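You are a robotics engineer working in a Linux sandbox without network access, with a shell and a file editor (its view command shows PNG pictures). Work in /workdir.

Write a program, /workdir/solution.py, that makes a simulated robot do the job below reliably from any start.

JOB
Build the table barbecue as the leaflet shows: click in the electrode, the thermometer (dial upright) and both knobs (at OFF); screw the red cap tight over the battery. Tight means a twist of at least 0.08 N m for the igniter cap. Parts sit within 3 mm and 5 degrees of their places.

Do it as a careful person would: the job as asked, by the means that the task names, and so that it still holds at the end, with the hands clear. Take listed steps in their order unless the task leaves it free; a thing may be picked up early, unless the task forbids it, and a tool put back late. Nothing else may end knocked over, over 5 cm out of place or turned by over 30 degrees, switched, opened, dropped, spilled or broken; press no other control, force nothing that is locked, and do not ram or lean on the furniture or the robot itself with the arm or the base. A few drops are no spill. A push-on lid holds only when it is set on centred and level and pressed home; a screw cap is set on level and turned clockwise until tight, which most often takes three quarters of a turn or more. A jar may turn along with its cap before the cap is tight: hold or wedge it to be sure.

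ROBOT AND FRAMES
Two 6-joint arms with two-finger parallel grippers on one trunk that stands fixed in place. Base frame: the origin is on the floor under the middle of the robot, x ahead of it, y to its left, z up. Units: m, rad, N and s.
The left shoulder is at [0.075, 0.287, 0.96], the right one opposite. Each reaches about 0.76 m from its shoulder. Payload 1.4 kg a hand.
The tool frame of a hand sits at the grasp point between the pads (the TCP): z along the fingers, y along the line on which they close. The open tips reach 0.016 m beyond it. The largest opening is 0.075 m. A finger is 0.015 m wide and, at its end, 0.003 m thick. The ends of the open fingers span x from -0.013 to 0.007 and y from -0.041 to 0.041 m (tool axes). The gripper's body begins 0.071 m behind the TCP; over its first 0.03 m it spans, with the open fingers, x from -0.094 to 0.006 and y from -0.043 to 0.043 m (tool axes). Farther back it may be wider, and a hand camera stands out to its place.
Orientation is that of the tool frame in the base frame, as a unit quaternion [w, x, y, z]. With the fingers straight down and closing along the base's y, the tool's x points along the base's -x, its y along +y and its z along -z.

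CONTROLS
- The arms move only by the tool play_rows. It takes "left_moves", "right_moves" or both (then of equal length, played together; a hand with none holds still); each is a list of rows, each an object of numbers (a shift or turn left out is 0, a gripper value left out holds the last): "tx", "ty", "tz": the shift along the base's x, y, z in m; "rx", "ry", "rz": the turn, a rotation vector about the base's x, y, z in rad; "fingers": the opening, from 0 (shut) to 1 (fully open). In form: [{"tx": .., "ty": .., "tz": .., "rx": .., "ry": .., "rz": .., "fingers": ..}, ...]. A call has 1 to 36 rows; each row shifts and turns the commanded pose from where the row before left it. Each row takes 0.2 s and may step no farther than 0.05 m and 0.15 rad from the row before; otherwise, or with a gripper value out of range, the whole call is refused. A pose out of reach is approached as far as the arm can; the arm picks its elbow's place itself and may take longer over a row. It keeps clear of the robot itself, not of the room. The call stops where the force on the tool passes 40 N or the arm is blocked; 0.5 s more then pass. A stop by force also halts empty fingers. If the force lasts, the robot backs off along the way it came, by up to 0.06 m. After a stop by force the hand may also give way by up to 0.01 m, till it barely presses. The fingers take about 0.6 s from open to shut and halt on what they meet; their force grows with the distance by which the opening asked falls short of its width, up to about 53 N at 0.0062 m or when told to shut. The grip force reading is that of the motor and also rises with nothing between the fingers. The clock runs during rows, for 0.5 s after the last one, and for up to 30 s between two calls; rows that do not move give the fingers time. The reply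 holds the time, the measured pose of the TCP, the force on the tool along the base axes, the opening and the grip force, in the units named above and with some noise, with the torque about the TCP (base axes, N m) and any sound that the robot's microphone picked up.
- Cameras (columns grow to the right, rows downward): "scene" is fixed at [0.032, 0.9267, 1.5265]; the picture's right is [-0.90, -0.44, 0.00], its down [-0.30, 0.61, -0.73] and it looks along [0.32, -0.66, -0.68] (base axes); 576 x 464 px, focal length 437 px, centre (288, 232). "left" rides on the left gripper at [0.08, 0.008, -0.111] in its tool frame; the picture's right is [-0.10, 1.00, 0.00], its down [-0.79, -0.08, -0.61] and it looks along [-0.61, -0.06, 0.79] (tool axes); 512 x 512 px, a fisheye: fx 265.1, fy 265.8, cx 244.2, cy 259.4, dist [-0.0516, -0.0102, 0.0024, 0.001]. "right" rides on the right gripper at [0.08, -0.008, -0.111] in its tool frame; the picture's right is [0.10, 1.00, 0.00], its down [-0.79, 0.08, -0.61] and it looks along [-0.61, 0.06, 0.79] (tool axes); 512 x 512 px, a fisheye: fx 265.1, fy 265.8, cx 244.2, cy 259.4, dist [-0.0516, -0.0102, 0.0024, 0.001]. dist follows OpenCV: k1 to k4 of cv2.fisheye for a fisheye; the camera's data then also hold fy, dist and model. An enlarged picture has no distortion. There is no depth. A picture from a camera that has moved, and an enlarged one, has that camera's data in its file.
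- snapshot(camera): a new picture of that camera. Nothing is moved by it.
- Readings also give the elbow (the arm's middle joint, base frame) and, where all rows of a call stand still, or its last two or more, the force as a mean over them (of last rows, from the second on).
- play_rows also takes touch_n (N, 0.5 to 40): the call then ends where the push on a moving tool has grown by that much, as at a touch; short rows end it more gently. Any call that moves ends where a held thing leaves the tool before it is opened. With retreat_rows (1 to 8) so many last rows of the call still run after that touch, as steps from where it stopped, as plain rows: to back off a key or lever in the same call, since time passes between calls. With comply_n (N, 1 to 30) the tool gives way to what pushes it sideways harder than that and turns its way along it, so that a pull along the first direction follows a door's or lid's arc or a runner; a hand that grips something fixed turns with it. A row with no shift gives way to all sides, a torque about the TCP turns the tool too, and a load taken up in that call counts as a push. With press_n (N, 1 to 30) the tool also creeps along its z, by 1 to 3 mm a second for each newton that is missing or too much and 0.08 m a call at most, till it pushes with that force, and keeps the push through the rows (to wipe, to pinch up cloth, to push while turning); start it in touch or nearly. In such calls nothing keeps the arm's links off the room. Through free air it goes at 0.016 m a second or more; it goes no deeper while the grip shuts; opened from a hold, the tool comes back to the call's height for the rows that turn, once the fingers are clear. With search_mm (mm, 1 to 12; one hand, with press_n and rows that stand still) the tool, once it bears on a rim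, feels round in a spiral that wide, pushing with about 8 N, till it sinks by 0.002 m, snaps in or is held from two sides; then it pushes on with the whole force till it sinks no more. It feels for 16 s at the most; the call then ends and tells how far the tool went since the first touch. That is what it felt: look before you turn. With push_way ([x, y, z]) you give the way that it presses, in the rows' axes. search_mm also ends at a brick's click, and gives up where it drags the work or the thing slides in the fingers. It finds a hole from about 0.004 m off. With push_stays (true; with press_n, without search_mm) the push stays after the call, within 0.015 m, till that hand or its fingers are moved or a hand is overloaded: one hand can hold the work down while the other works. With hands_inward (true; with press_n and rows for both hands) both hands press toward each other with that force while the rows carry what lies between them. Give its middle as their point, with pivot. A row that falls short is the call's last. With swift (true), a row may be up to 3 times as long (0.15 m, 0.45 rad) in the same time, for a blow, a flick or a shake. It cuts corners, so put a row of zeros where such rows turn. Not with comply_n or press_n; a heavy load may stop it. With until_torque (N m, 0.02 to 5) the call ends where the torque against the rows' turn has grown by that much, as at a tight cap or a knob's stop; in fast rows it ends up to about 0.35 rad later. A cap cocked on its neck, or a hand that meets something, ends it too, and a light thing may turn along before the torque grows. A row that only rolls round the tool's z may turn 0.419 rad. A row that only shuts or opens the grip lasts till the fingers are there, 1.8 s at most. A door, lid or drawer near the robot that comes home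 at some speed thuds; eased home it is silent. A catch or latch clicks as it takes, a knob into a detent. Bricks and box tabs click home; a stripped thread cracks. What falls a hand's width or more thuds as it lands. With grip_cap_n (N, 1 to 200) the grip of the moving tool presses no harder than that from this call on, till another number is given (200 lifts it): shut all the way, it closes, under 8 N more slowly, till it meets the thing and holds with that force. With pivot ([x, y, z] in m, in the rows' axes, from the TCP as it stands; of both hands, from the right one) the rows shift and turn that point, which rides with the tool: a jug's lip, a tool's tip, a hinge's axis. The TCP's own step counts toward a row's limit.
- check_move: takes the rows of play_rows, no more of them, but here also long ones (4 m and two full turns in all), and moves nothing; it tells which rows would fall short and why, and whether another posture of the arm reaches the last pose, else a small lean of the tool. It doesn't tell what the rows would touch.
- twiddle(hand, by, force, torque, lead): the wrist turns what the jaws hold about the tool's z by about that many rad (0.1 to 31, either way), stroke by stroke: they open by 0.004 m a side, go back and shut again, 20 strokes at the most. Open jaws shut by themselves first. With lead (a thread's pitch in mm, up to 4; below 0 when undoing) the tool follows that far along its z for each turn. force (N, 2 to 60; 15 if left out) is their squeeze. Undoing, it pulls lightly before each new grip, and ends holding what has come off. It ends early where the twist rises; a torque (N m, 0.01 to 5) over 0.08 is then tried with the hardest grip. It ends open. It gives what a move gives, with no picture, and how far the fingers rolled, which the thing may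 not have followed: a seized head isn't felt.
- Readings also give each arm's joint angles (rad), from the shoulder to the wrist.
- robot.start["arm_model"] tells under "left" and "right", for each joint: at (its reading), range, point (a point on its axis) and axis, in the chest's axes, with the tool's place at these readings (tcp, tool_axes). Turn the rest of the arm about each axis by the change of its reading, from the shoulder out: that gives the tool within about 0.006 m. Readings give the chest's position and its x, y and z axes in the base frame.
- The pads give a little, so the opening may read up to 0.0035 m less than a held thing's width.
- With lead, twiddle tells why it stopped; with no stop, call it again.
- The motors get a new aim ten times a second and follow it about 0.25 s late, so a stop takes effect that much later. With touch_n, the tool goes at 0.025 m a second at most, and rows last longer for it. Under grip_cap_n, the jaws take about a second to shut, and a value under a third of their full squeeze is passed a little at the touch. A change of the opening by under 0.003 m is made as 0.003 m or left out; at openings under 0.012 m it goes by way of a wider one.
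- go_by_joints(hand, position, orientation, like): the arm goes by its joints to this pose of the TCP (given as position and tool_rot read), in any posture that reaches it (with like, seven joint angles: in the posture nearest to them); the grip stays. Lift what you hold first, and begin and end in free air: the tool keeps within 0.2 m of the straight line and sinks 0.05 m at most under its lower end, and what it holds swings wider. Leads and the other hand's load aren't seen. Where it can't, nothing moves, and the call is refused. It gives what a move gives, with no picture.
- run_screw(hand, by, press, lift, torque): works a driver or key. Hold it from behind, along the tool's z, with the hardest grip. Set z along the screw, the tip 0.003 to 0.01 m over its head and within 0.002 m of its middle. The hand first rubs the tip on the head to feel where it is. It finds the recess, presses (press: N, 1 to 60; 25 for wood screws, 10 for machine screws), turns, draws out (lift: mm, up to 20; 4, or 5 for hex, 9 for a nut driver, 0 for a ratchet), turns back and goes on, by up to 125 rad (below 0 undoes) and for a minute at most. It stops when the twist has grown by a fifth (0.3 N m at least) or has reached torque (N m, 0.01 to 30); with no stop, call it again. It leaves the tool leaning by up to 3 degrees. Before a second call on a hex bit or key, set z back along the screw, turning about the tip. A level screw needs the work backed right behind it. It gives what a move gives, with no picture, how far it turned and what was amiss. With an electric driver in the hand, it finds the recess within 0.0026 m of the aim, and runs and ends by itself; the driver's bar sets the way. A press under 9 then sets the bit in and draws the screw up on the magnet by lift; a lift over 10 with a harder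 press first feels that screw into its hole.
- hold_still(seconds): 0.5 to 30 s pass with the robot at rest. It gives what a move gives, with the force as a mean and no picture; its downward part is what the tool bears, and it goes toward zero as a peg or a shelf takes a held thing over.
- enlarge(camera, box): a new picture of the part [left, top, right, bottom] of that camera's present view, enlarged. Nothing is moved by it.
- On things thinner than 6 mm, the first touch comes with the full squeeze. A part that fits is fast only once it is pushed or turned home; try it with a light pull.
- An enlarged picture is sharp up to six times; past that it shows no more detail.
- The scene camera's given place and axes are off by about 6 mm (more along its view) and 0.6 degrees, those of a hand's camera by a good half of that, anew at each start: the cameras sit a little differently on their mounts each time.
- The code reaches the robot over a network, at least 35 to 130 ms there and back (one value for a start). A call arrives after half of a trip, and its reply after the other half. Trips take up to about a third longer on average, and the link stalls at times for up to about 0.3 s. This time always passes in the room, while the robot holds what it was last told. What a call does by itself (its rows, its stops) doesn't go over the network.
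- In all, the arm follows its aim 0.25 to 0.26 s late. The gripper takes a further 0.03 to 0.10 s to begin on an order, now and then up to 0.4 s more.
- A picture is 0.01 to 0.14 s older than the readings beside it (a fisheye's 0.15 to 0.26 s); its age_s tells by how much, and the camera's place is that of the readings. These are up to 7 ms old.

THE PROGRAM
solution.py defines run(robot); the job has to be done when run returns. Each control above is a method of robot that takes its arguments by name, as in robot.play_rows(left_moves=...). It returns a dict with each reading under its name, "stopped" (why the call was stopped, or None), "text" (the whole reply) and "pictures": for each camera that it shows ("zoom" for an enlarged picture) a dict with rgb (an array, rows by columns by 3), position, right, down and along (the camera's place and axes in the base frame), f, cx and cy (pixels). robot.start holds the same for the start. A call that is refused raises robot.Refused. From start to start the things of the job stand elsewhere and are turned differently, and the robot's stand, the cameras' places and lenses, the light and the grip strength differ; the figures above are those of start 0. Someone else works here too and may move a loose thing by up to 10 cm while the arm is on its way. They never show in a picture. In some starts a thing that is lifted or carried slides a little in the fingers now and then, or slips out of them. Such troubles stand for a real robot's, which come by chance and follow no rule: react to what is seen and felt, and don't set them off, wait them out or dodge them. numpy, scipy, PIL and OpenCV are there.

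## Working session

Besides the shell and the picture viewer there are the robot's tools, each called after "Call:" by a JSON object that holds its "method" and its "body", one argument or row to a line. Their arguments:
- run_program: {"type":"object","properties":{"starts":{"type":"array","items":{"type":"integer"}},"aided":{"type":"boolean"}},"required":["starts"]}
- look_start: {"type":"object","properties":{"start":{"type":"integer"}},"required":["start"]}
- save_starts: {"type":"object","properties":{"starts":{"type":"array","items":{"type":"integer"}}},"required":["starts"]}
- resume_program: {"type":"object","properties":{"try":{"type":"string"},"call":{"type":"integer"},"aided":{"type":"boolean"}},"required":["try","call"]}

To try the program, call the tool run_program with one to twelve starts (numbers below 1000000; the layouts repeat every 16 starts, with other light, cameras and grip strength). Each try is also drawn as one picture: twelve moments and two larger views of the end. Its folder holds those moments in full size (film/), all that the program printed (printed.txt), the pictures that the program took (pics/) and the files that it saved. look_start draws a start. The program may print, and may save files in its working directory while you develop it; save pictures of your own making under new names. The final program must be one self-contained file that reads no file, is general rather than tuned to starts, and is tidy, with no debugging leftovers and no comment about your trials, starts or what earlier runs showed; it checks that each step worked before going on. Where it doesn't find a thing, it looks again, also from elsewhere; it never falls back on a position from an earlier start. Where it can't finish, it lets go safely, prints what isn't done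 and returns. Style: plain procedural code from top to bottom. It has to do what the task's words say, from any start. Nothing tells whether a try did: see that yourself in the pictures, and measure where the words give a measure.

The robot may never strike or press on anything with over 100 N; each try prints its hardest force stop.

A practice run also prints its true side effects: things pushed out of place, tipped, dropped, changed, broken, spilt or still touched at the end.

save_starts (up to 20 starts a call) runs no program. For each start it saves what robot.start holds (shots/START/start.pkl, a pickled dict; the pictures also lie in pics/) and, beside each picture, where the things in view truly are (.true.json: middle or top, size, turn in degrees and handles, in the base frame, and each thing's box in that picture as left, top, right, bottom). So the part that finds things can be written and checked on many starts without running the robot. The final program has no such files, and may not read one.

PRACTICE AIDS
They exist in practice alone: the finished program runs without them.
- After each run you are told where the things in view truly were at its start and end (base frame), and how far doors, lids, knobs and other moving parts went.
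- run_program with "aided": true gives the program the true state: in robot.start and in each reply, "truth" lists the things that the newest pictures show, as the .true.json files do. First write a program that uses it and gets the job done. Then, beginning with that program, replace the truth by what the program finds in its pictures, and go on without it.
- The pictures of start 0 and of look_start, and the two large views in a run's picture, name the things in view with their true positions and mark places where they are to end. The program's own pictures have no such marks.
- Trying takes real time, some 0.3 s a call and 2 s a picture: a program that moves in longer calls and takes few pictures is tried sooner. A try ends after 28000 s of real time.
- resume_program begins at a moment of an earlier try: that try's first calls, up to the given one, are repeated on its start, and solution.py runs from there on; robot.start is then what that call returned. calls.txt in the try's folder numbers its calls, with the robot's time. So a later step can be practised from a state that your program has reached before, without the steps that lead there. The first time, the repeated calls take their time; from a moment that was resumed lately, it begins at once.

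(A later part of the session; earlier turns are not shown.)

```bash
cd /workdir && cat src/c_models.py src/d_fit.py
```

```text
# ---------------------------------------------------------------- the hand's shape, in the tool's axes

# z, then the edges in x, then the inner and the outer face beyond half the opening
FINGER = [(-65, -89.3, 6, 4.1, 23.4), (-55, -81.2, 6.1, 3.5, 24.9), (-40, -54.2, 6.2, 2.6, 18.9),
          (-25, -39.1, 6.3, 1.6, 12.5), (-12, -28.1, 6.4, 0.8, 7.3), (0, -17.4, 6.5, 0.5, 5.25), (14, -4, 6.5, 0.1, 3),
          (16, -3, 4.5, 0, 2.2)]
WIDEST = 0.075
WRIST_PIECES = [block(-44, 0, 50, 43, -101, -66, "hand"), lathe([(31, -215), (31, -101)], "hand", -44, sides=8),
                block(35, 0, 50, 8, -138, -124, "hand"), block(90, 0, 16, 22, -142, -106, "hand")]


def finger_pieces(gap, first=0, last=len(FINGER)):
    rings = np.array([[(b, o, z), (a, o, z), (a, i, z), (b, i, z)] for z, a, b, i, o in FINGER[first:last]], float)
    rings[..., 1] += gap / MM / 2
    return [loft(rings, "hand"), loft(rings[:, ::-1] * (1, -1, 1), "hand")]


@functools.cache
def hand_shape(gap):
    fingers = finger_pieces(gap, 0, 3) + finger_pieces(gap, 2, 5) + finger_pieces(gap, 4)
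    body = shell(fingers + WRIST_PIECES, 18)
    body["dots"] = np.vstack([body["dots"][body["dots"][:, 2] < -0.03], shell(fingers[2:], 7)["dots"]])
    return dict(mesh=solid(finger_pieces(gap) + WRIST_PIECES[:2]), shell=body,
                hull=body["dots"][ConvexHull(body["dots"]).vertices])


def hand_at(gap):
    return hand_shape(round(float(min(gap, WIDEST)) * 2, 3) / 2)


# ---------------------------------------------------------------- the things, each upright on z = 0


def tube(profile, paint, height, sides=16):
    return turned(lathe(profile, paint, sides=sides), rot_x(-np.pi / 2), (0, 0, height))


def firebox_pieces():
    """The panel is at -y; the origin lies under the middle of the box."""
    body = loft([outline(125.5, 81.4, 27, 10.4), outline(130.5, 86, 104, 12.4), outline(136, 91, 104, 16.4),
                 outline(136, 91, 108, 16.4), outline(130, 85, 108, 10.4), outline(130, 85, 115, 10.4),
                 outline(126, 81.1, 118, 6.4), outline(126, 81.1, 97.5, 6.4), outline(120, 75, 97.5, 1),
                 outline(120, 75, 29.5, 1)], ["green"] * 6 + ["grey"] * 3)
    walls = [block(0, 0, 126, 82, 0, 29.5, "green")]
    fittings = [block(0, -121.8, 125, 30.2, 46, 95, "green"),
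                lathe([(10.7, 95), (10.7, 99.8), (7.3, 99.8), (7.3, 95)], "black", 0, -122, sides=16),
                lathe([(5.9, 29.5), (5.9, 39.3)], "steel", -52, 0, sides=16),
                lathe([(2, 39.3), (2, 47), (1, 49)], "brass", -52, 0, sides=10)]
    for s in (-1, 1):
        walls += [loft([outline(3, 82, 29.5, 0, s * 123), outline(5.2, 86, 97.5, 0, s * 125.2)], "green"),
                  block(0, s * 80.5, 126, 5.5, 29.5, 97.5, "green"),
                  block(s * 128, 0, 2, 85, 97.5, 118, "green"), block(0, s * 83, 130, 2, 97.5, 118, "green"),
                  block(s * 131, 0, 5, 91, 103, 108, "green"), block(0, s * 86, 136, 5, 103, 108, "green")]
        fittings += [lathe([(2.6, 95), (2.6, 106.7), (1.4, 109.2)], "brass", s * 80, -122, sides=12),
                     lathe([(3.3, 41), (3.3, 48.6), (2.1, 51.6)], "brass", s * 80, -57, sides=12),
                     lathe([(2.25, 41), (2.25, 49.2), (1.1, 51.7)], "steel", s * 80, 57, sides=8),
                     block(0, s * 72.4, 120, 3.3, 68.6, 68.7, "steel")]
        for e in (-1, 1):
            fittings += [block(s * 80, e * 57.1, 10.8, 8.9, 29.5, 41, "grey"),
                         block(s * 25.9, 1.1 + e * 53.9, 6.4, 1.25, 29.5, 37.6, "steel"),
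                         block(s * 31.1, 1.1 + e * 48.7, 1.25, 6.4, 29.5, 37.6, "steel")]
            fittings += [prism([(e * x, 81.4), (e * x - 3, 77.4), (e * x - 3, 68.7), (e * x + 3, 68.7), (e * x + 3, 77.4)],
                               s * 72.4 - 3.3, s * 72.4 + 3.3, "steel") for x in (29.1, 50.9, 109.1)]
    return [body] + fittings, walls + fittings


def stand_pieces():
    foot = block(0, 0, 66.7, 215, 0, 89, "beech")
    leaflet = turned(block(0, 0, 1.5, 205, 0, 292.4, "paper"), rot_y(0.286), (-67, 0, 90))
    behind = prism([(-72, 0), (66, 0), (66, 375), (12, 375), (-72, 90)], -217, 217, "beech")
    return [foot, leaflet], [behind]


def rack_pieces():
    wood = block(0, 0, 25, 55, 0, 24, "beech")
    return [wood] + [lathe([(r, 24), (r, 24.1)], "black", 0, y, sides=12) for r, y in ((2.5, -29), (7, 31))], [wood]


def electrode_pieces():
    return ([lathe([(5.7, 0), (6.2, 0.6), (6.2, 20.8), (3, 23.9)], "white", sides=20),
             lathe([(1, 23.9), (1, 28.9)], "grey", sides=6)],
            [lathe([(6.4, 0), (6.4, 21), (1, 29)], "white", sides=12)])


def cup_pieces():
    return ([loft([outline(26.4, 48.6, 0, 7), outline(28, 49.5, 22, 7), outline(27, 48.5, 22, 6),
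                   outline(25.5, 47.7, 3, 6)], "steel")], [block(0, 0, 28, 49.5, 0, 22, "steel")])


def burner_pieces():
    """The brass end is at -y."""
    rings = [lathe([(outer, 0), (outer, 2.5), (inner, 2.5), (inner, 0)], "steel", 0, y, True, 16)
             for outer, inner, y in ((9.6, 4.8, -57), (9.3, 3.3, 57))]
    body = tube([(5.5, -46), (7.5, -44.1), (8.7, -44), (8.7, -27.2), (7.5, -27.1), (7.5, 46.6), (5.5, 48.6)],
                ["brown", "brass", "brass", "brass", "brown", "brown"], 14.2)
    return (rings + [block(0, 0, 9.9, 48.5, 0, 6.6, "brown"), body],
            [block(0, 0, 10, 48.5, 0, 23, "brown"), block(0, 0, 9.6, 66.5, 0, 3, "steel")])


def tent_pieces():
    roof = [(0, 22), (-25, 9.6), (-25, 0), (-22.5, 0), (-22.5, 7), (0, 18.5), (22.5, 7), (22.5, 0), (25, 0), (25, 9.6)]
    points, faces, paint = prism(roof, -74, 74, "brown")
    ends = np.array([(0, 1, 4, 5), (1, 2, 3, 4), (5, 6, 9, 0), (6, 7, 8, 9)])
    faces = np.vstack([faces[:10], ends[:, ::-1], ends + 10])
    return [(points, faces, paint[:1] * len(faces))], [prism(roof[:3] + roof[-2:], -74, 74, "brown")]


def grate_pieces():
    ends = [block(0, s * 76.3, 62, 3.2, 0, 13, "iron") for s in (-1, 1)]
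    bars = [block(x, 0, 2.4, 73.1, 0.8, 12.8, "iron") for x in (-59.7, -48.4, -37, -11.4, 0, 11.4, 37, 48.4, 59.7)]
    top_lit = [PAINT_NUMBER["shade"]] * 5 + [PAINT_NUMBER["iron"]]
    shadows = [block(x, 0, 12, 75, 0.9, 1, "iron") for x in (-48.4, 0, 48.4)]
    return [(points, faces, top_lit) for points, faces, _ in ends + bars] + shadows, ends + [block(x, 0, 13.8, 73.1, 0, 13, "iron") for x in (-48.4, 0, 48.4)]


def knob_pieces():
    """The white mark points along +y."""
    return ([lathe([(18, 0), (18, 4.5), (14.6, 5.5), (15, 21.9)], "black", sides=32),
             block(0, 7, 1.8, 6.1, 23.6, 23.7, "white")], [lathe([(18, 0), (18, 24)], "black", sides=12)])


def battery_pieces():
    return ([lathe([(7.1, 0), (7.1, 33.6), (7.1, 48.5)], ["blue", "steel"]),
             lathe([(2.75, 48.5), (2.75, 50.2)], "steel", sides=12)], [lathe([(7.3, 0), (7.3, 50)], "blue", sides=12)])


def cap_pieces():
    return [lathe([(14.7, 1.5), (14.7, 21.3)], "red", sides=32)], [lathe([(15.3, 0), (15.3, 24)], "red", sides=12)]


def hood_pieces():
    """The thermometer's hole is at -y."""
    bends = np.radians([0, 15, 30, 45, 60, 72, 82, 89.9])
    dome = loft([outline(100.4 + 34.1 * np.cos(t) ** 0.8, 54.4 + 34.8 * np.cos(t) ** 0.8, 63.4 * np.sin(t) ** 0.9, 9 + 12 * t)
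                 for t in bends], "green")
    grommet = lathe([(12.2, 63.4), (12.2, 67.7), (11.4, 68.8), (5, 68.8), (2.8, 66.5), (2.79, 66.5)],
                    ["green", "steel", "steel", "steel", "black"], 0, -38)
    handle = turned(prism([p[:2] for p in outline(9.8, 7.6, 0, 2, 12.4, 97.8)], -60.3, 60.3, "wood"), rot_z(np.pi / 2))
    posts = [lathe([(5, 63.4), (5, 90.2)], "steel", s * 48, 12.4, sides=12) for s in (-1, 1)]
    rough = loft([outline(135, 89.5, 0), outline(133, 88, 25), outline(122, 76, 54), outline(108, 62, 64)], "green")
    return [dome, grommet, handle] + posts, [rough, block(0, -38, 12, 12, 63, 69, "steel"), block(0, 12.4, 60.5, 10, 90, 106, "wood")] + posts


def thermometer_pieces():
    """The top of the dial is at +y."""
    arc = [(r * np.cos(a), r * np.sin(a)) for r, way in ((16.15, 1), (13.85, -1)) for a in np.linspace(0.79, 1.49, 4)[::way]]
    return ([lathe([(0.5, -0.8), (2.55, 3.2), (2.55, 24.25)], "steel", sides=12),
             lathe([(20, 24.25), (20, 34.25), (18.6, 36), (16.9, 36), (16.89, 36)], ["steel"] * 3 + ["black"], sides=32),
             turned(block(7.6, 0, 6.1, 0.6, 36, 36.1, "red"), rot_z(-2.4)),
             lathe([(1.5, 36), (1.5, 36.15)], "white", sides=8),
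             loft([[(x, y, z) for x, y in arc] for z in (36, 36.05)], "lime")],
            [lathe([(2.5, 0), (2.5, 24)], "steel", sides=6), lathe([(20.3, 24), (20.3, 36)], "steel", sides=16)])


def pad_middle(pitch, overlap):
    """The point of the pad that lies this far over the lowest point of a finger that is tipped by pitch."""
    x, z = np.meshgrid(np.arange(-14, 7, 0.2), np.arange(-10, 16.1, 0.2))
    levels, back, front = np.array(FINGER)[:, :3].T
    pad = np.stack([x, 0 * x, z], -1)[(x >= np.interp(z, levels, back)) & (x <= np.interp(z, levels, front))]
    heights = pad @ pointing(0, pitch)[2]
    return pad[abs(heights - heights.min() - overlap) < 0.2].mean(0) * MM


def grips(points, yaws, pitches, overlap, width, tilt=0, roll=0, price=0):
    """Ways to hold a thing by these points as it lies tilted by tilt; the fingertips pass the point by overlap."""
    ways = []
    for pitch in pitches:
        pad = pad_middle(pitch * DEG, overlap)
        for (point, extra), yaw in itertools.product(points, yaws):
            R = rot_y(-tilt * DEG) @ rot_x(roll * DEG) @ pointing(yaw * DEG, pitch * DEG)
            point = np.array(point) * MM
            ways.append((pose(R, point - R @ pad), point, width * MM, price + extra + (pitch / 50) ** 2))
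    return ways


def kind(pieces, turns=1, rests=(np.eye(4),)):
    """turns is the order of its symmetry about z; rests are the poses in which it can lie on the table."""
    return dict(mesh=solid(pieces[0]), shell=shell(pieces[1]), turns=turns, rests=rests, echoes=[])


def part(pieces, turns, ways, slack, squeeze, rests=(np.eye(4),)):
    """A thing to be handled: the ways to hold it, how much wider the fingers open, and their force."""
    facts = kind(pieces, turns, rests)
    tools, points, widths, costs = map(np.array, zip(*ways))
    return dict(facts, tools=tools, points=points, widths=widths, costs=costs, slack=slack * MM, squeeze=squeeze)


def lying(tilt, height, middle=0):
    return raised(pose(rot_y(tilt * DEG)), height * MM) @ shift(0, 0, -middle * MM)


def along(reach, height, price):
    return [((0, y, height), price * (y / reach) ** 2) for y in np.linspace(-reach, reach, 5)]


ROUND = 24
LEANS, AROUND, ALONG, ACROSS = range(-40, 51, 5), range(0, 360, 15), (0, 180), (90, 270)
KINDS = {}


def describe_kinds():
    upright = np.eye(4)
    dial = [((0, 0, 30), 0)]
    handle = [((x, 12.4, 98), (x / 15) ** 2) for x in (-10, 0, 10)]
    KINDS.update(
        firebox=kind(firebox_pieces()), stand=kind(stand_pieces()), rack=kind(rack_pieces()),
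        electrode=part(electrode_pieces(), ROUND, grips([((0, 0, 14), 0)], [0], LEANS, 7, 12)
                       + grips([((0, 0, 12), 0)], ALONG, LEANS, 4.6, 12, 90), 12, 30, (upright, lying(90, 6, 12))),
        cup=part(cup_pieces(), 2, grips(along(24, 16, 0.5), ACROSS, LEANS, 8, 55)
                 + grips([((0, 48.5, 16), 0)], ALONG, LEANS, 6, 1, price=2), 14, 6),
        burner=part(burner_pieces(), 1, grips(along(22, 4.8, 0.6), ACROSS, LEANS, 3.6, 19.8), 14, 30),
        tent=part(tent_pieces(), 2, grips(along(30, 6, 0.8), ACROSS, LEANS, 4.8, 50), 14, 25),
        grate=part(grate_pieces(), 2, grips(along(10, 8, 1), ACROSS, LEANS, 6.5, 27.6), 15, 50),
        knob=part(knob_pieces(), 1, grips([((0, 0, 16), 0)], AROUND, range(-40, 41, 10), 7, 30), 14, 50),
        battery=part(battery_pieces(), ROUND, grips([((0, 0, 44), 0)], [0], LEANS, 5.5, 14)
                     + grips([((0, 0, 30), 0)], ALONG, LEANS, 5.5, 14, 90), 16, 25, (upright, lying(90, 7, 25))),
        cap=part(cap_pieces(), ROUND, grips([((0, 0, 16), 0)], [0], LEANS, 8, 30), 14, 20),
        hood=part(hood_pieces(), 1, grips(handle, ALONG, range(-60, 61, 5), 12, 19.6)
                  + grips(handle, ALONG, LEANS, 12, 24, roll=40, price=1), 20, 50),
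        thermometer=part(thermometer_pieces(), ROUND, grips(dial, [0], range(-60, 76, 5), 6, 40)
                         + grips(dial, ALONG, range(-25, 16, 5), 7, 40, 90, price=1)
                         + grips(dial, [0], LEANS, 4.8, 40, 180), 14, 30,
                         (lying(52, 0.9), lying(90, 20, 30), lying(180, 36))))
    KINDS["grate"]["echoes"] = [shift(s * x * MM, s * y * MM, 0) for x, y in ((48.4, 0), (11.4, 0), (4.8, 0), (0, 6.4)) for s in (1, -1)]


# ---------------------------------------------------------------- fitting meshes to pictures


def project(lens, X):
    """Pixels of points that are given in the camera's axes."""
    if "dist" not in lens:
        return X[..., :2] / np.maximum(X[..., 2:], 1e-4) * lens["f"] + (lens["cx"], lens["cy"])
    r = np.hypot(X[..., 0], X[..., 1]) + 1e-12
    t = np.arctan2(r, X[..., 2])
    bent = t * np.polyval(list(lens["dist"])[::-1] + [1], t * t)
    return X[..., :2] * (bent / r)[..., None] * (lens["f"], lens["fy"]) + (lens["cx"], lens["cy"])


def rays(lens, pixels):
    """Unit directions, in the camera's axes, of these pixels."""
    v = (np.asarray(pixels, float) - (lens["cx"], lens["cy"])) / (lens["f"], lens.get("fy", lens["f"]))
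    if "dist" not in lens:
        return unit(np.concatenate([v, np.ones_like(v[..., :1])], -1))
    bent = norm(v) + 1e-12
    t = bent
    for _ in range(8):
        t = bent / np.polyval(list(lens["dist"])[::-1] + [1], np.minimum(t * t, 2))
    return np.concatenate([v * (np.sin(t) / bent)[..., None], np.cos(t)[..., None]], -1)


def in_picture(lens, pixels, border=4):
    height, width = lens["rgb"].shape[:2]
    inside = ((pixels > border) & (pixels < (width - border, height - border))).all(-1)
    if "dist" in lens:
        inside &= norm(pixels - (lens["cx"], lens["cy"])) < 1.0 * lens["f"] - border
    return inside


def sample(image, pixels):
    at = (pixels - 0.5).astype(np.float32)
    return cv2.remap(image, at[..., 0], at[..., 1], cv2.INTER_LINEAR, borderMode=cv2.BORDER_REPLICATE)


def first_hits(directions, bodies):
    """Distance, paint, normal and body number of what each ray meets first; bodies are (mesh, pose in the camera)."""
    count = len(directions)
    depth, paint, normal, body = np.full(count, 9.0), np.zeros(count, int), np.zeros((count, 3)), np.full(count, -1)
    d = directions.astype(np.float32)
    for number, (mesh, T) in enumerate(bodies):
        points = carry(T, mesh["points"])
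        middle = (points.max(0) + points.min(0)) / 2
        ratio = norm(points - middle).max() / norm(middle)
        near = np.flatnonzero(d @ unit(middle) > (np.sqrt(1 - ratio ** 2) if ratio < 1 else -1))
        if not len(near):
            continue
        normals = mesh["normals"] @ T[:3, :3].T
        corners = points[mesh["faces"]]
        offset = (normals * corners[:, 0]).sum(1)
        front = np.flatnonzero(offset < 0)
        corners = unit(corners[front])
        centre = unit(corners.sum(1))
        spread = (corners * centre[:, None]).sum(2).min(1)
        ray, face = np.nonzero(d[near] @ centre.T.astype(np.float32) > (spread - 1e-6).astype(np.float32))
        ray = near[ray]
        walls = np.cross(corners, np.roll(corners, -1, 1))
        inside = (np.einsum("ij,ikj->ik", directions[ray], walls[face]) <= 1e-12).all(1)
        ray, face = ray[inside], front[face[inside]]
        far = offset[face] / np.minimum((directions[ray] * normals[face]).sum(1), -1e-9)
        order = np.argsort(-far)
        order = order[far[order] < depth[ray[order]]]
        ray, face = ray[order], face[order]
        depth[ray], paint[ray], normal[ray], body[ray] = far[order], mesh["paint"][face], normals[face], number
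    return depth, paint, normal, body


def edge_points(lens, mesh, T, others, spacing):
    """Points on the visible edges of a mesh at pose T in the camera, with the step in tone expected across them."""
    X = carry(T, mesh["points"])
    facing = ((mesh["normals"] @ T[:3, :3].T) * X[mesh["faces"][:, 0]]).sum(1) < 0
    a, b, f, g = mesh["edges"].T
    edge = np.flatnonzero((facing[f] != facing[g]) | (mesh["marked"] & facing[f]))
    A, B = X[a[edge]], X[b[edge]]
    length = np.r_[0, np.cumsum(norm(unit(A) - unit(B)) * lens["f"])]
    at = np.arange(spacing / 2, length[-1], spacing)
    k = np.searchsorted(length, at) - 1
    share = (at - length[k]) / (length[k + 1] - length[k])
    P = A[k] + share[:, None] * (B[k] - A[k])
    pixel = project(lens, P)
    keep = in_picture(lens, pixel) & (P[:, 2] > 0.01)
    k, share, P, pixel = k[keep], share[keep], P[keep], pixel[keep]
    along = unit(project(lens, P + 1e-4 * unit(B[k] - A[k])) - pixel)
    across = along[:, ::-1] * (-1, 1)
    directions = np.vstack([unit(P), rays(lens, pixel - 1.2 * across), rays(lens, pixel + 1.2 * across)])
    depth, paint, normal, body = (np.split(v, 3) for v in first_hits(directions, [(mesh, T)] + others))
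    far = norm(P)
    seen = depth[0] > far - 0.6 * MM
    for side in (1, 2):
        seen &= (body[side] <= 0) | (depth[side] > far - 3 * MM)
    seen &= (paint[1] != paint[2]) | ((normal[1] * normal[2]).sum(1) < 0.9) | (abs(depth[1] - depth[2]) > 3 * MM)
    step = PAINT_TONES[paint[2]] - PAINT_TONES[paint[1]]
    step[:, 0] = np.sign(step[:, 0]) * np.maximum(abs(step[:, 0]) - 0.45, 0)
    runs = abs((B - A)[k][seen] @ T[:3, :3]).argmax(1)
    return dict(P=P[seen], pixel=pixel[seen], across=across[seen], step=step[seen], edge=edge[k][seen],
                share=share[seen], rarity=(np.bincount(runs)[runs] + 0.06 * len(runs)) ** -0.6)


def picture_tones(lens):
    if "tones" not in lens:
        lens["tones"] = tones(cv2.GaussianBlur(lens["rgb"].astype(np.float32), (0, 0), 0.7))
    return lens["tones"]


def nearby_edges(lens, points, reach, most):
    """Offsets (px) and strengths (0 to 1) of the picture's best edges across each point."""
    offsets = np.arange(-reach - 1.5, reach + 2)
    across = points["across"][:, None]
    line = points["pixel"][:, None] + offsets[None, :, None] * across
    profile = sum(sample(picture_tones(lens), line + k * across[..., ::-1] * (1, -1)) for k in (-2, 0, 2)) / 3
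    slope = np.diff(profile, axis=1)
    size = norm(points["step"])
    signed = np.maximum((slope * unit(points["step"])[:, None]).sum(2), 0)
    answer = np.where(size[:, None] > 0.3, signed, norm(slope))
    left, mid, right = answer[:, :-2], answer[:, 1:-1], answer[:, 2:]
    peak = (mid > left) & (mid >= right) & in_picture(lens, line[:, 1:-2], 2)
    place = np.arange(-reach, reach + 1) + 0.5 * (right - left) / np.maximum(2 * mid - left - right, 1e-6)
    faint = (0.016 + 0.045 * np.minimum(size, 1))[:, None]
    strength = peak * mid ** 2 / (mid ** 2 + faint ** 2) * (0.6 + 0.4 * mid / (mid.max(1, keepdims=True) + 1e-9))
    best = np.argsort(-strength, 1)[:, :most]
    return np.take_along_axis(place, best, 1), np.take_along_axis(strength, best, 1)


def pixel_motion(lens, points, C, origin):
    """How each point moves across its edge (px) for a step of the body about origin; C is the camera's pose."""
    P = points["P"]
    pull = np.stack([((project(lens, P + 1e-5 * e) - points["pixel"]) * points["across"]).sum(1)
                     for e in np.eye(3)], 1) / 1e-5 @ C[:3, :3].T
    return np.hstack([pull, np.cross(carry(C, P) - origin, pull)])


def coarse_search(J, place, strength, rarity):
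    """The shift, in units of the prior, at which most points meet an edge: a narrowing random search."""
    pick = np.random.default_rng(0)
    if len(J) > 260:
        some = pick.choice(len(J), 260, replace=False, p=rarity / rarity.sum())
        J, place, strength = J[some], place[some], strength[some]
    span = int(abs(place[strength > 0]).max(initial=1)) + 4
    grid = np.arange(-span, span + 0.5, 0.5)
    mean, root, best = np.zeros(J.shape[1]), np.eye(J.shape[1]), np.zeros(J.shape[1])
    for _ in range(7):
        width = max(1.2, 0.2 * np.median(norm(J @ root)))
        table = (strength[..., None] * np.exp(-0.5 * ((grid - place[..., None]) / width) ** 2)).max(1)
        tries = np.vstack([best, mean + pick.standard_normal((500, len(mean))) @ root.T])
        cell = np.clip(np.rint((tries @ J.T + span) * 2), 0, len(grid) - 1).astype(int)
        score = table[np.arange(len(J)), cell].mean(1) - 0.004 * (tries ** 2).sum(1)
        elite = tries[np.argsort(-score)[:30]]
        best, mean = elite[0], elite.mean(0)
        root = np.linalg.cholesky(1.3 * np.cov(elite.T).reshape(len(mean), -1) + 0.08 * root @ root.T)
    return best


def fit(lens, C, mesh, start, spread, others, rounds=4):
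    """Fits a mesh to a picture taken from C, while others, given as (mesh, pose), may hide it.

    The columns of spread are the steps from start that are as likely as one standard deviation; all rounds but the
    last two search that far. The result holds the pose, the information that the picture gave about it, the share of
    edge points that found an edge and their number."""
    back, T, z = inverse(C), start, np.zeros(spread.shape[1])
    others = [(other_mesh, back @ S) for other_mesh, S in others]
    result = dict(T=T, info=np.zeros((6, 6)), pull=np.zeros(6), score=0.0, count=0)
    for turn in range(rounds):
        wide = turn < rounds - 2
        scale = lens["f"] / norm((back @ T)[:3, 3])
        size = norm(np.ptp(mesh["points"], axis=0)) * scale
        grain = max(1, 0.12 * MM * scale + 0.0005 * size)
        points = edge_points(lens, mesh, back @ T, others, np.clip(size / (25 if wide else 50), 2, 9))
        if len(points["P"]) < 6:
            return dict(result, score=0.0, count=0)
        J = pixel_motion(lens, points, C, T[:3, 3]) / grain
        A = J @ spread
        reach = np.percentile(norm(A), 80) * (2.6 if turn == 0 else 1)
        place, strength = nearby_edges(lens, points, int(np.clip(reach * wide, 5, 50) * grain), 7 if wide else 4)
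        place = place / grain
        weight = min(1.0, 120 / len(J)) / 0.7 ** 2
        dz = coarse_search(A * 0.4 ** turn, place, strength, points["rarity"]) * 0.4 ** turn if wide else 0 * z
        for width in (2.0, 1.5, 1.2, 1.0, 1.0, 1.0):
            miss = place - (A @ dz)[:, None]
            match = strength * np.exp(-0.5 * (miss / width) ** 2)
            best = match.argmax(1)[:, None]
            w, aim = np.take_along_axis(match, best, 1)[:, 0], np.take_along_axis(place, best, 1)[:, 0]
            dz = np.linalg.solve(A.T * w @ A * weight + np.eye(len(z)), A.T @ (w * aim) * weight - z)
        z = z + dz
        T = nudge(start, spread @ z)
        result = dict(T=T, info=J.T * w @ J * weight, pull=J.T @ (w * (aim - A @ dz)) * weight,
                      score=np.average(w, weights=points["rarity"]), count=len(w))
    return result
```

```bash
cd /workdir && cat src/e_arm.py src/f_world.py
```

```text
# ---------------------------------------------------------------- the arms

HANDS = ("left", "right")
FRICTION = np.array([0.11, 0.27, 0.08, 0.5, 0.42, 0.45]) * DEG
ARMS = {hand: dict(errors=np.zeros(18), heading=np.zeros(6), flank=np.zeros(6), lag=np.zeros(6), friction=FRICTION)
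        for hand in HANDS}
ZEROS, SAG, SLOP, FOOT = slice(0, 6), slice(6, 9), slice(9, 15), slice(15, 18)
SIDE = {"left": -1.0, "right": 1.0}
JOINT_LOW = np.array([-2.583, -1.536, 0.035, -1.536, 0.035, -2.059])
JOINT_HIGH = np.array([3.019, 2.059, 3.054, 1.536, 3.107, 2.059])
SHOULDER, UPPER_ARM, FOREARM, WRIST = 0.02, 0.264, np.array([-0.06, 0, 0.245]), 0.074
WRIST_TO_TCP = np.array([0.044, 0, 0.1663])
FOREARM_OUTLINE = [(-112, 35), (-112, 18), (-75, -8), (-40, -35), (0, -40), (-25, 90), (-30, 180), (-22, 245), (-60, 282),
                   (-102, 262), (-104, 215), (-92, 175), (-92, 110), (-100, 60), (-112, 35)]
FOREARM_DOTS = MM * np.array([(x, y, z) for a, b in itertools.pairwise(np.array(FOREARM_OUTLINE))
                              for x, z in np.linspace(a, b, 1 + int(norm(a - b) / 22), False) for y in (-35, 0, 35)])


def other(hand):
    return HANDS[hand == "left"]


def arm_base(hand):
    return np.array([0.06, -0.3 * SIDE[hand], 0.96]) + ARMS[hand]["errors"][FOOT]


def arm_chain(hand, q):
    """A point on each joint's axis, the axes and the tool's pose."""
    s = SIDE[hand]
    R1 = rot_z(s * q[0])
    R4 = R1 @ rot_y(q[1] + q[2] + q[3])
    R5 = R4 @ rot_x(s * q[4])
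    R = R5 @ rot_y(q[5]) @ [[1, 0, 0], [0, 0, s], [0, -s, 0]]
    points = np.cumsum([arm_base(hand), R1[:, 0] * SHOULDER, (R1 @ rot_y(q[1]))[:, 2] * UPPER_ARM,
                        R1 @ rot_y(q[1] + q[2]) @ FOREARM, R4[:, 2] * WRIST, np.zeros(3)], 0)
    axes = np.array([s * UP, R1[:, 1], R1[:, 1], R1[:, 1], s * R4[:, 0], R5[:, 1]])
    return points, axes, pose(R, points[5] + R @ WRIST_TO_TCP)


def forward(hand, q):
    return arm_chain(hand, q)[2]


def joint_motion(hand, q, point):
    """The step of a point of the tool (in the base frame) for a turn of each joint."""
    points, axes, _ = arm_chain(hand, q)
    return np.vstack([np.cross(axes, point - points).T, axes.T])


def joints_for(hand, T):
    """Joint angles (elbow up) for one tool pose or a stack of them; NaN where the arm is too short."""
    s = SIDE[hand]
    R = T[..., :3, :3]
    w = T[..., :3, 3] - R @ WRIST_TO_TCP - arm_base(hand)
    swing = np.arctan2(w[..., 1], w[..., 0])
    c, n = np.cos(swing)[..., None], np.sin(swing)[..., None]
    outward, sideways = c * R[..., 0, :] + n * R[..., 1, :], c * R[..., 1, :] - n * R[..., 0, :]
    q5 = np.arccos(np.clip(s * sideways[..., 2], -1, 1))
    q6 = np.arctan2(s * sideways[..., 0], sideways[..., 1])
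    pitch = np.arctan2(outward[..., 2], R[..., 2, 2]) % (2 * np.pi)
    r = np.hypot(w[..., 0], w[..., 1]) - SHOULDER - WRIST * np.sin(pitch)
    u = w[..., 2] - WRIST * np.cos(pitch)
    fore = norm(FOREARM)
    cosine = (r * r + u * u - UPPER_ARM ** 2 - fore ** 2) / (2 * UPPER_ARM * fore)
    bend = np.arccos(np.where(abs(cosine) < 1, cosine, np.nan))
    q2 = np.arctan2(r, u) - np.arctan2(fore * np.sin(bend), UPPER_ARM + fore * np.cos(bend))
    q3 = bend + np.arctan2(-FOREARM[0], FOREARM[2])
    return np.stack([s * swing, q2, q3, pitch - q2 - q3, q5, q6], -1)


def forearm_points(hand, q):
    """Dots on the forearm and on the beak of its elbow, for one posture or a stack of them."""
    x, y, z = FOREARM_DOTS.T
    upper, fore, swing = q[..., 1:2], q[..., 1:2] + q[..., 2:3], SIDE[hand] * q[..., :1]
    out = SHOULDER + UPPER_ARM * np.sin(upper) + x * np.cos(fore) + z * np.sin(fore)
    up = UPPER_ARM * np.cos(upper) + z * np.cos(fore) - x * np.sin(fore)
    return arm_base(hand) + np.stack([out * np.cos(swing) - y * np.sin(swing), out * np.sin(swing) + y * np.cos(swing), up], -1)


def joint_room(q):
    """How far (rad) a posture is from the nearest joint stop and from a straight elbow."""
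    room = np.minimum(np.minimum(q - JOINT_LOW, JOINT_HIGH - q).min(-1), (q[..., 2] - 0.5) / 2)
    return np.where(np.isnan(room), -1, room)


# ---------------------------------------------------------------- what is believed: one Kalman filter over all frames
#
# Every node has a parent, a pose T in it and six places in the filter. An arm has eighteen: the zero error of each
# joint, the sag of three of them under the arm's weight, the present play in each, and the shift of its foot.

NODES = {}
BELIEF = {"cov": np.zeros((0, 0))}
ZERO_ERROR = np.array([0.5, 0.45, 0.6, 3.3, 1.7, 3.6]) * DEG
PLAY = np.array([0.07, 0.1, 0.12, 0.15, 0.15, 0.2]) * DEG
BACKLASH = np.array([0.07, 0.06, 0.01, 0.02, 0.03, 0.02]) * DEG
GIVE = np.array([0.25, 0.05, 0, 0.1, 0, 0]) * DEG


def new_places(sigmas):
    old = len(BELIEF["cov"])
    BELIEF["cov"] = np.pad(BELIEF["cov"], (0, len(sigmas)))
    BELIEF["cov"][old:, old:] = np.diag(np.square(sigmas))
    return np.arange(old, old + len(sigmas))


def doubt(across, height, tilt, turn):
    """The spread of a pose, from mm and degrees."""
    return np.diag([across * MM, across * MM, height * MM, tilt * DEG, tilt * DEG, turn * DEG])


def set_node(name, parent, T, spread, **facts):
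    """Enters a node, or gives it a new pose that owes nothing to its past."""
    node = NODES.setdefault(name, {})
    if "places" not in node:
        node["places"] = new_places(np.zeros(6))
    node.update(parent=parent, T=T, **facts)
    places = node["places"]
    BELIEF["cov"][places] = 0
    BELIEF["cov"][:, places] = 0
    loosen(name, spread)


def loosen(name, spread):
    places = NODES[name]["places"]
    BELIEF["cov"][np.ix_(places, places)] += spread @ spread.T


def note_pose(hand, read):
    """Enters the tool's pose as the motors tell it; what was learnt of the play in the joints fades as they move.

    A link trails its motor by the backlash, and gives a little to the torque on it."""
    arm = ARMS[hand]
    q = joints_for(hand, shift(*arm["errors"][FOOT]) @ read)
    if np.isnan(q).any():
        q = arm["encoders"]
    moved = abs(q - arm.get("q", q))
    kept = np.exp(-moved.max() / 0.25 - moved / 0.08)
    play = arm["places"][SLOP]
    arm["errors"][SLOP] *= kept
    BELIEF["cov"][play] *= kept[:, None]
    BELIEF["cov"][:, play] *= kept
    BELIEF["cov"][play, play] += PLAY ** 2 * (1 - kept ** 2)
    arm["flank"] = np.clip(arm["flank"] + (q - arm.get("q", q)) / (0.1 * DEG), -1, 1)
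    arm["twists"] = np.r_[arm["force"], arm["torque"]] @ joint_motion(hand, q, read[:3, 3])
    arm.update(q=q, lag=GIVE * arm["twists"] - BACKLASH * arm["flank"])


def note_readings(reply):
    for hand in HANDS:
        w, x, y, z = reply[hand + "_tool_rot"]
        ARMS[hand].update(read=pose(Rotation.from_quat([x, y, z, w]).as_matrix(), reply[hand + "_position"]),
                          encoders=np.delete(reply[hand + "_joint angles"], 2), gap=reply[hand + "_finger_gap"],
                          force=np.array(reply.get(hand + "_mean force", reply[hand + "_force"])),
                          torque=np.array(reply[hand + "_wrist_torque"]), squeeze=reply[hand + "_gripper_force"])
        note_pose(hand, ARMS[hand]["read"])


def joint_errors(hand, q):
    """True less read joint angles at this posture, and their dependence on the arm's places in the filter."""
    points, axes, T = arm_chain(hand, q)
    weights = np.array([points[2], points[3], carry(T, [-0.04, 0, -0.13])])
    levers = np.cross(weights[None] - points[1:4, None], -UP) @ axes[1]
    sag = (levers * np.triu(np.ones((3, 3)))) @ [12, 10, 10] - [5, 4, 0]
    share = np.hstack([np.eye(6), np.eye(6)[:, 1:4] * sag, np.eye(6), np.zeros((6, 3))])
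    return share @ ARMS[hand]["errors"] + ARMS[hand]["lag"], share


def true_joints(hand):
    return ARMS[hand]["q"] + joint_errors(hand, ARMS[hand]["q"])[0]


def lever(offset):
    """Carries a step over to a point that lies this far off."""
    L = np.eye(6)
    L[:3, 3:] = -skew(offset)
    return L


def both(R):
    return np.kron(np.eye(2), R)


def trace(name):
    """A node's pose in the base frame, and how it steps with each place of the filter."""
    J = np.zeros((6, len(BELIEF["cov"])))
    if name is None:
        return np.eye(4), J
    if name in ARMS:
        arm = ARMS[name]
        error, share = joint_errors(name, arm["q"])
        T = forward(name, arm["q"] + error)
        J[:, arm["places"]] = joint_motion(name, arm["q"] + error, T[:3, 3]) @ share
        J[:3, arm["places"][FOOT]] = np.eye(3)
        return T, J
    node = NODES[name]
    P, J = trace(node["parent"])
    T = P @ node["T"]
    J = lever(T[:3, 3] - P[:3, 3]) @ J
    J[:, node["places"]] += both(P[:3, :3])
    return T, J


def where(name):
    if name in NODES:
        return where(NODES[name]["parent"]) @ NODES[name]["T"]
    return np.eye(4) if name is None else forward(name, true_joints(name))


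def relative(name, base):
    """The pose of a node in the base frame, and how it steps against another node."""
    (T, J), (B, K) = trace(name), trace(base)
    return T, J - lever(T[:3, 3] - B[:3, 3]) @ K


def reparent(name, parent):
    node = NODES[name]
    T, H = relative(name, parent)
    back = inverse(where(parent))
    A = np.eye(len(BELIEF["cov"]))
    A[node["places"]] = both(back[:3, :3]) @ H
    BELIEF["cov"] = A @ BELIEF["cov"] @ A.T
    node.update(parent=parent, T=back @ T)


def root_of(cov):
    values, vectors = np.linalg.eigh(cov + np.eye(6) * 1e-12)
    return vectors * np.sqrt(np.maximum(values, 1e-12))


def apply_change(change):
    for node in NODES.values():
        node["T"] = nudge(node["T"], change[node["places"]])
    for arm in ARMS.values():
        arm["errors"] += change[arm["places"]]


def absorb(name, base, found, info, pull=np.zeros(6)):
    """Takes in that a node stands at the pose found, if base stands where it is believed to, with this information."""
    P, before = BELIEF["cov"], where(base)
    total = np.zeros(len(P))
    for _ in range(3):
        T, H = relative(name, base)
        moved = where(base) @ inverse(before)
        turn = both(moved[:3, :3])
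        now = turn @ info @ turn.T
        gain = P @ H.T @ np.linalg.inv(np.eye(6) + now @ H @ P @ H.T)
        change = gain @ (turn @ pull + now @ (step_to(T, moved @ found) + H @ total)) - total
        apply_change(change)
        total += change
    P = P - gain @ now @ H @ P
    BELIEF["cov"] = (P + P.T) / 2


def spread_against(name, base):
    H = relative(name, base)[1]
    return root_of(H @ BELIEF["cov"] @ H.T)


def take_fit(name, base, result, floor=doubt(0.2, 0.2, 0.15, 0.15)):
    """Absorbs a fit, but trusts it no further than the mesh is true."""
    damp = np.linalg.inv(np.eye(6) + result["info"] @ floor @ floor.T)
    absorb(name, base, result["T"], damp @ result["info"], damp @ result["pull"])


def camera_pose(lens):
    axes = np.array([lens["right"], lens["down"], lens["along"]]).T
    return pose(Rotation.from_matrix(axes).as_matrix(), lens["position"])


def begin_belief(start):
    """Straight ahead of its shoulder a tool stands about where it is read, however far the joints are off."""
    for arm in ARMS.values():
        arm["places"] = new_places(np.r_[ZERO_ERROR, [0.1 * DEG] * 3, PLAY, [2.5 * MM] * 3])
    note_readings(start)
    for hand, arm in ARMS.items():
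        ahead = arm_base(hand) + (0.32, 0, -0.06)
        motion = joint_motion(hand, joints_for(hand, pose(pointing(0), ahead)), ahead)
        A = np.eye(len(BELIEF["cov"]))
        A[np.ix_(arm["places"][FOOT], arm["places"][ZEROS])] = -motion[:3]
        BELIEF["cov"] = A @ BELIEF["cov"] @ A.T
        lens = start["pictures"][hand]
        arm.update(mount=inverse(arm["read"]) @ camera_pose(lens), lens=lens)
        set_node(hand + " camera", hand, arm["mount"], doubt(3.5, 3.5, 0.35, 0.35))
    set_node("table", None, shift(0, 0, 0.74), doubt(0, 5, 0, 0))


def things(*kinds):
    return [name for name, node in NODES.items() if "kind" in node and (not kinds or node["kind"] in kinds)]


def kind_of(name):
    return KINDS[NODES[name]["kind"]]


def holder_of(name):
    return NODES[name]["parent"] if NODES[name]["parent"] in HANDS else None


def load_of(hand):
    return next((name for name in things() if holder_of(name) == hand), None)


def middle_of(name):
    return carry(where(name), (kind_of(name)["shell"]["low"] + kind_of(name)["shell"]["high"]) / 2)


def table_height():
    return NODES["table"]["T"][2, 3]
```

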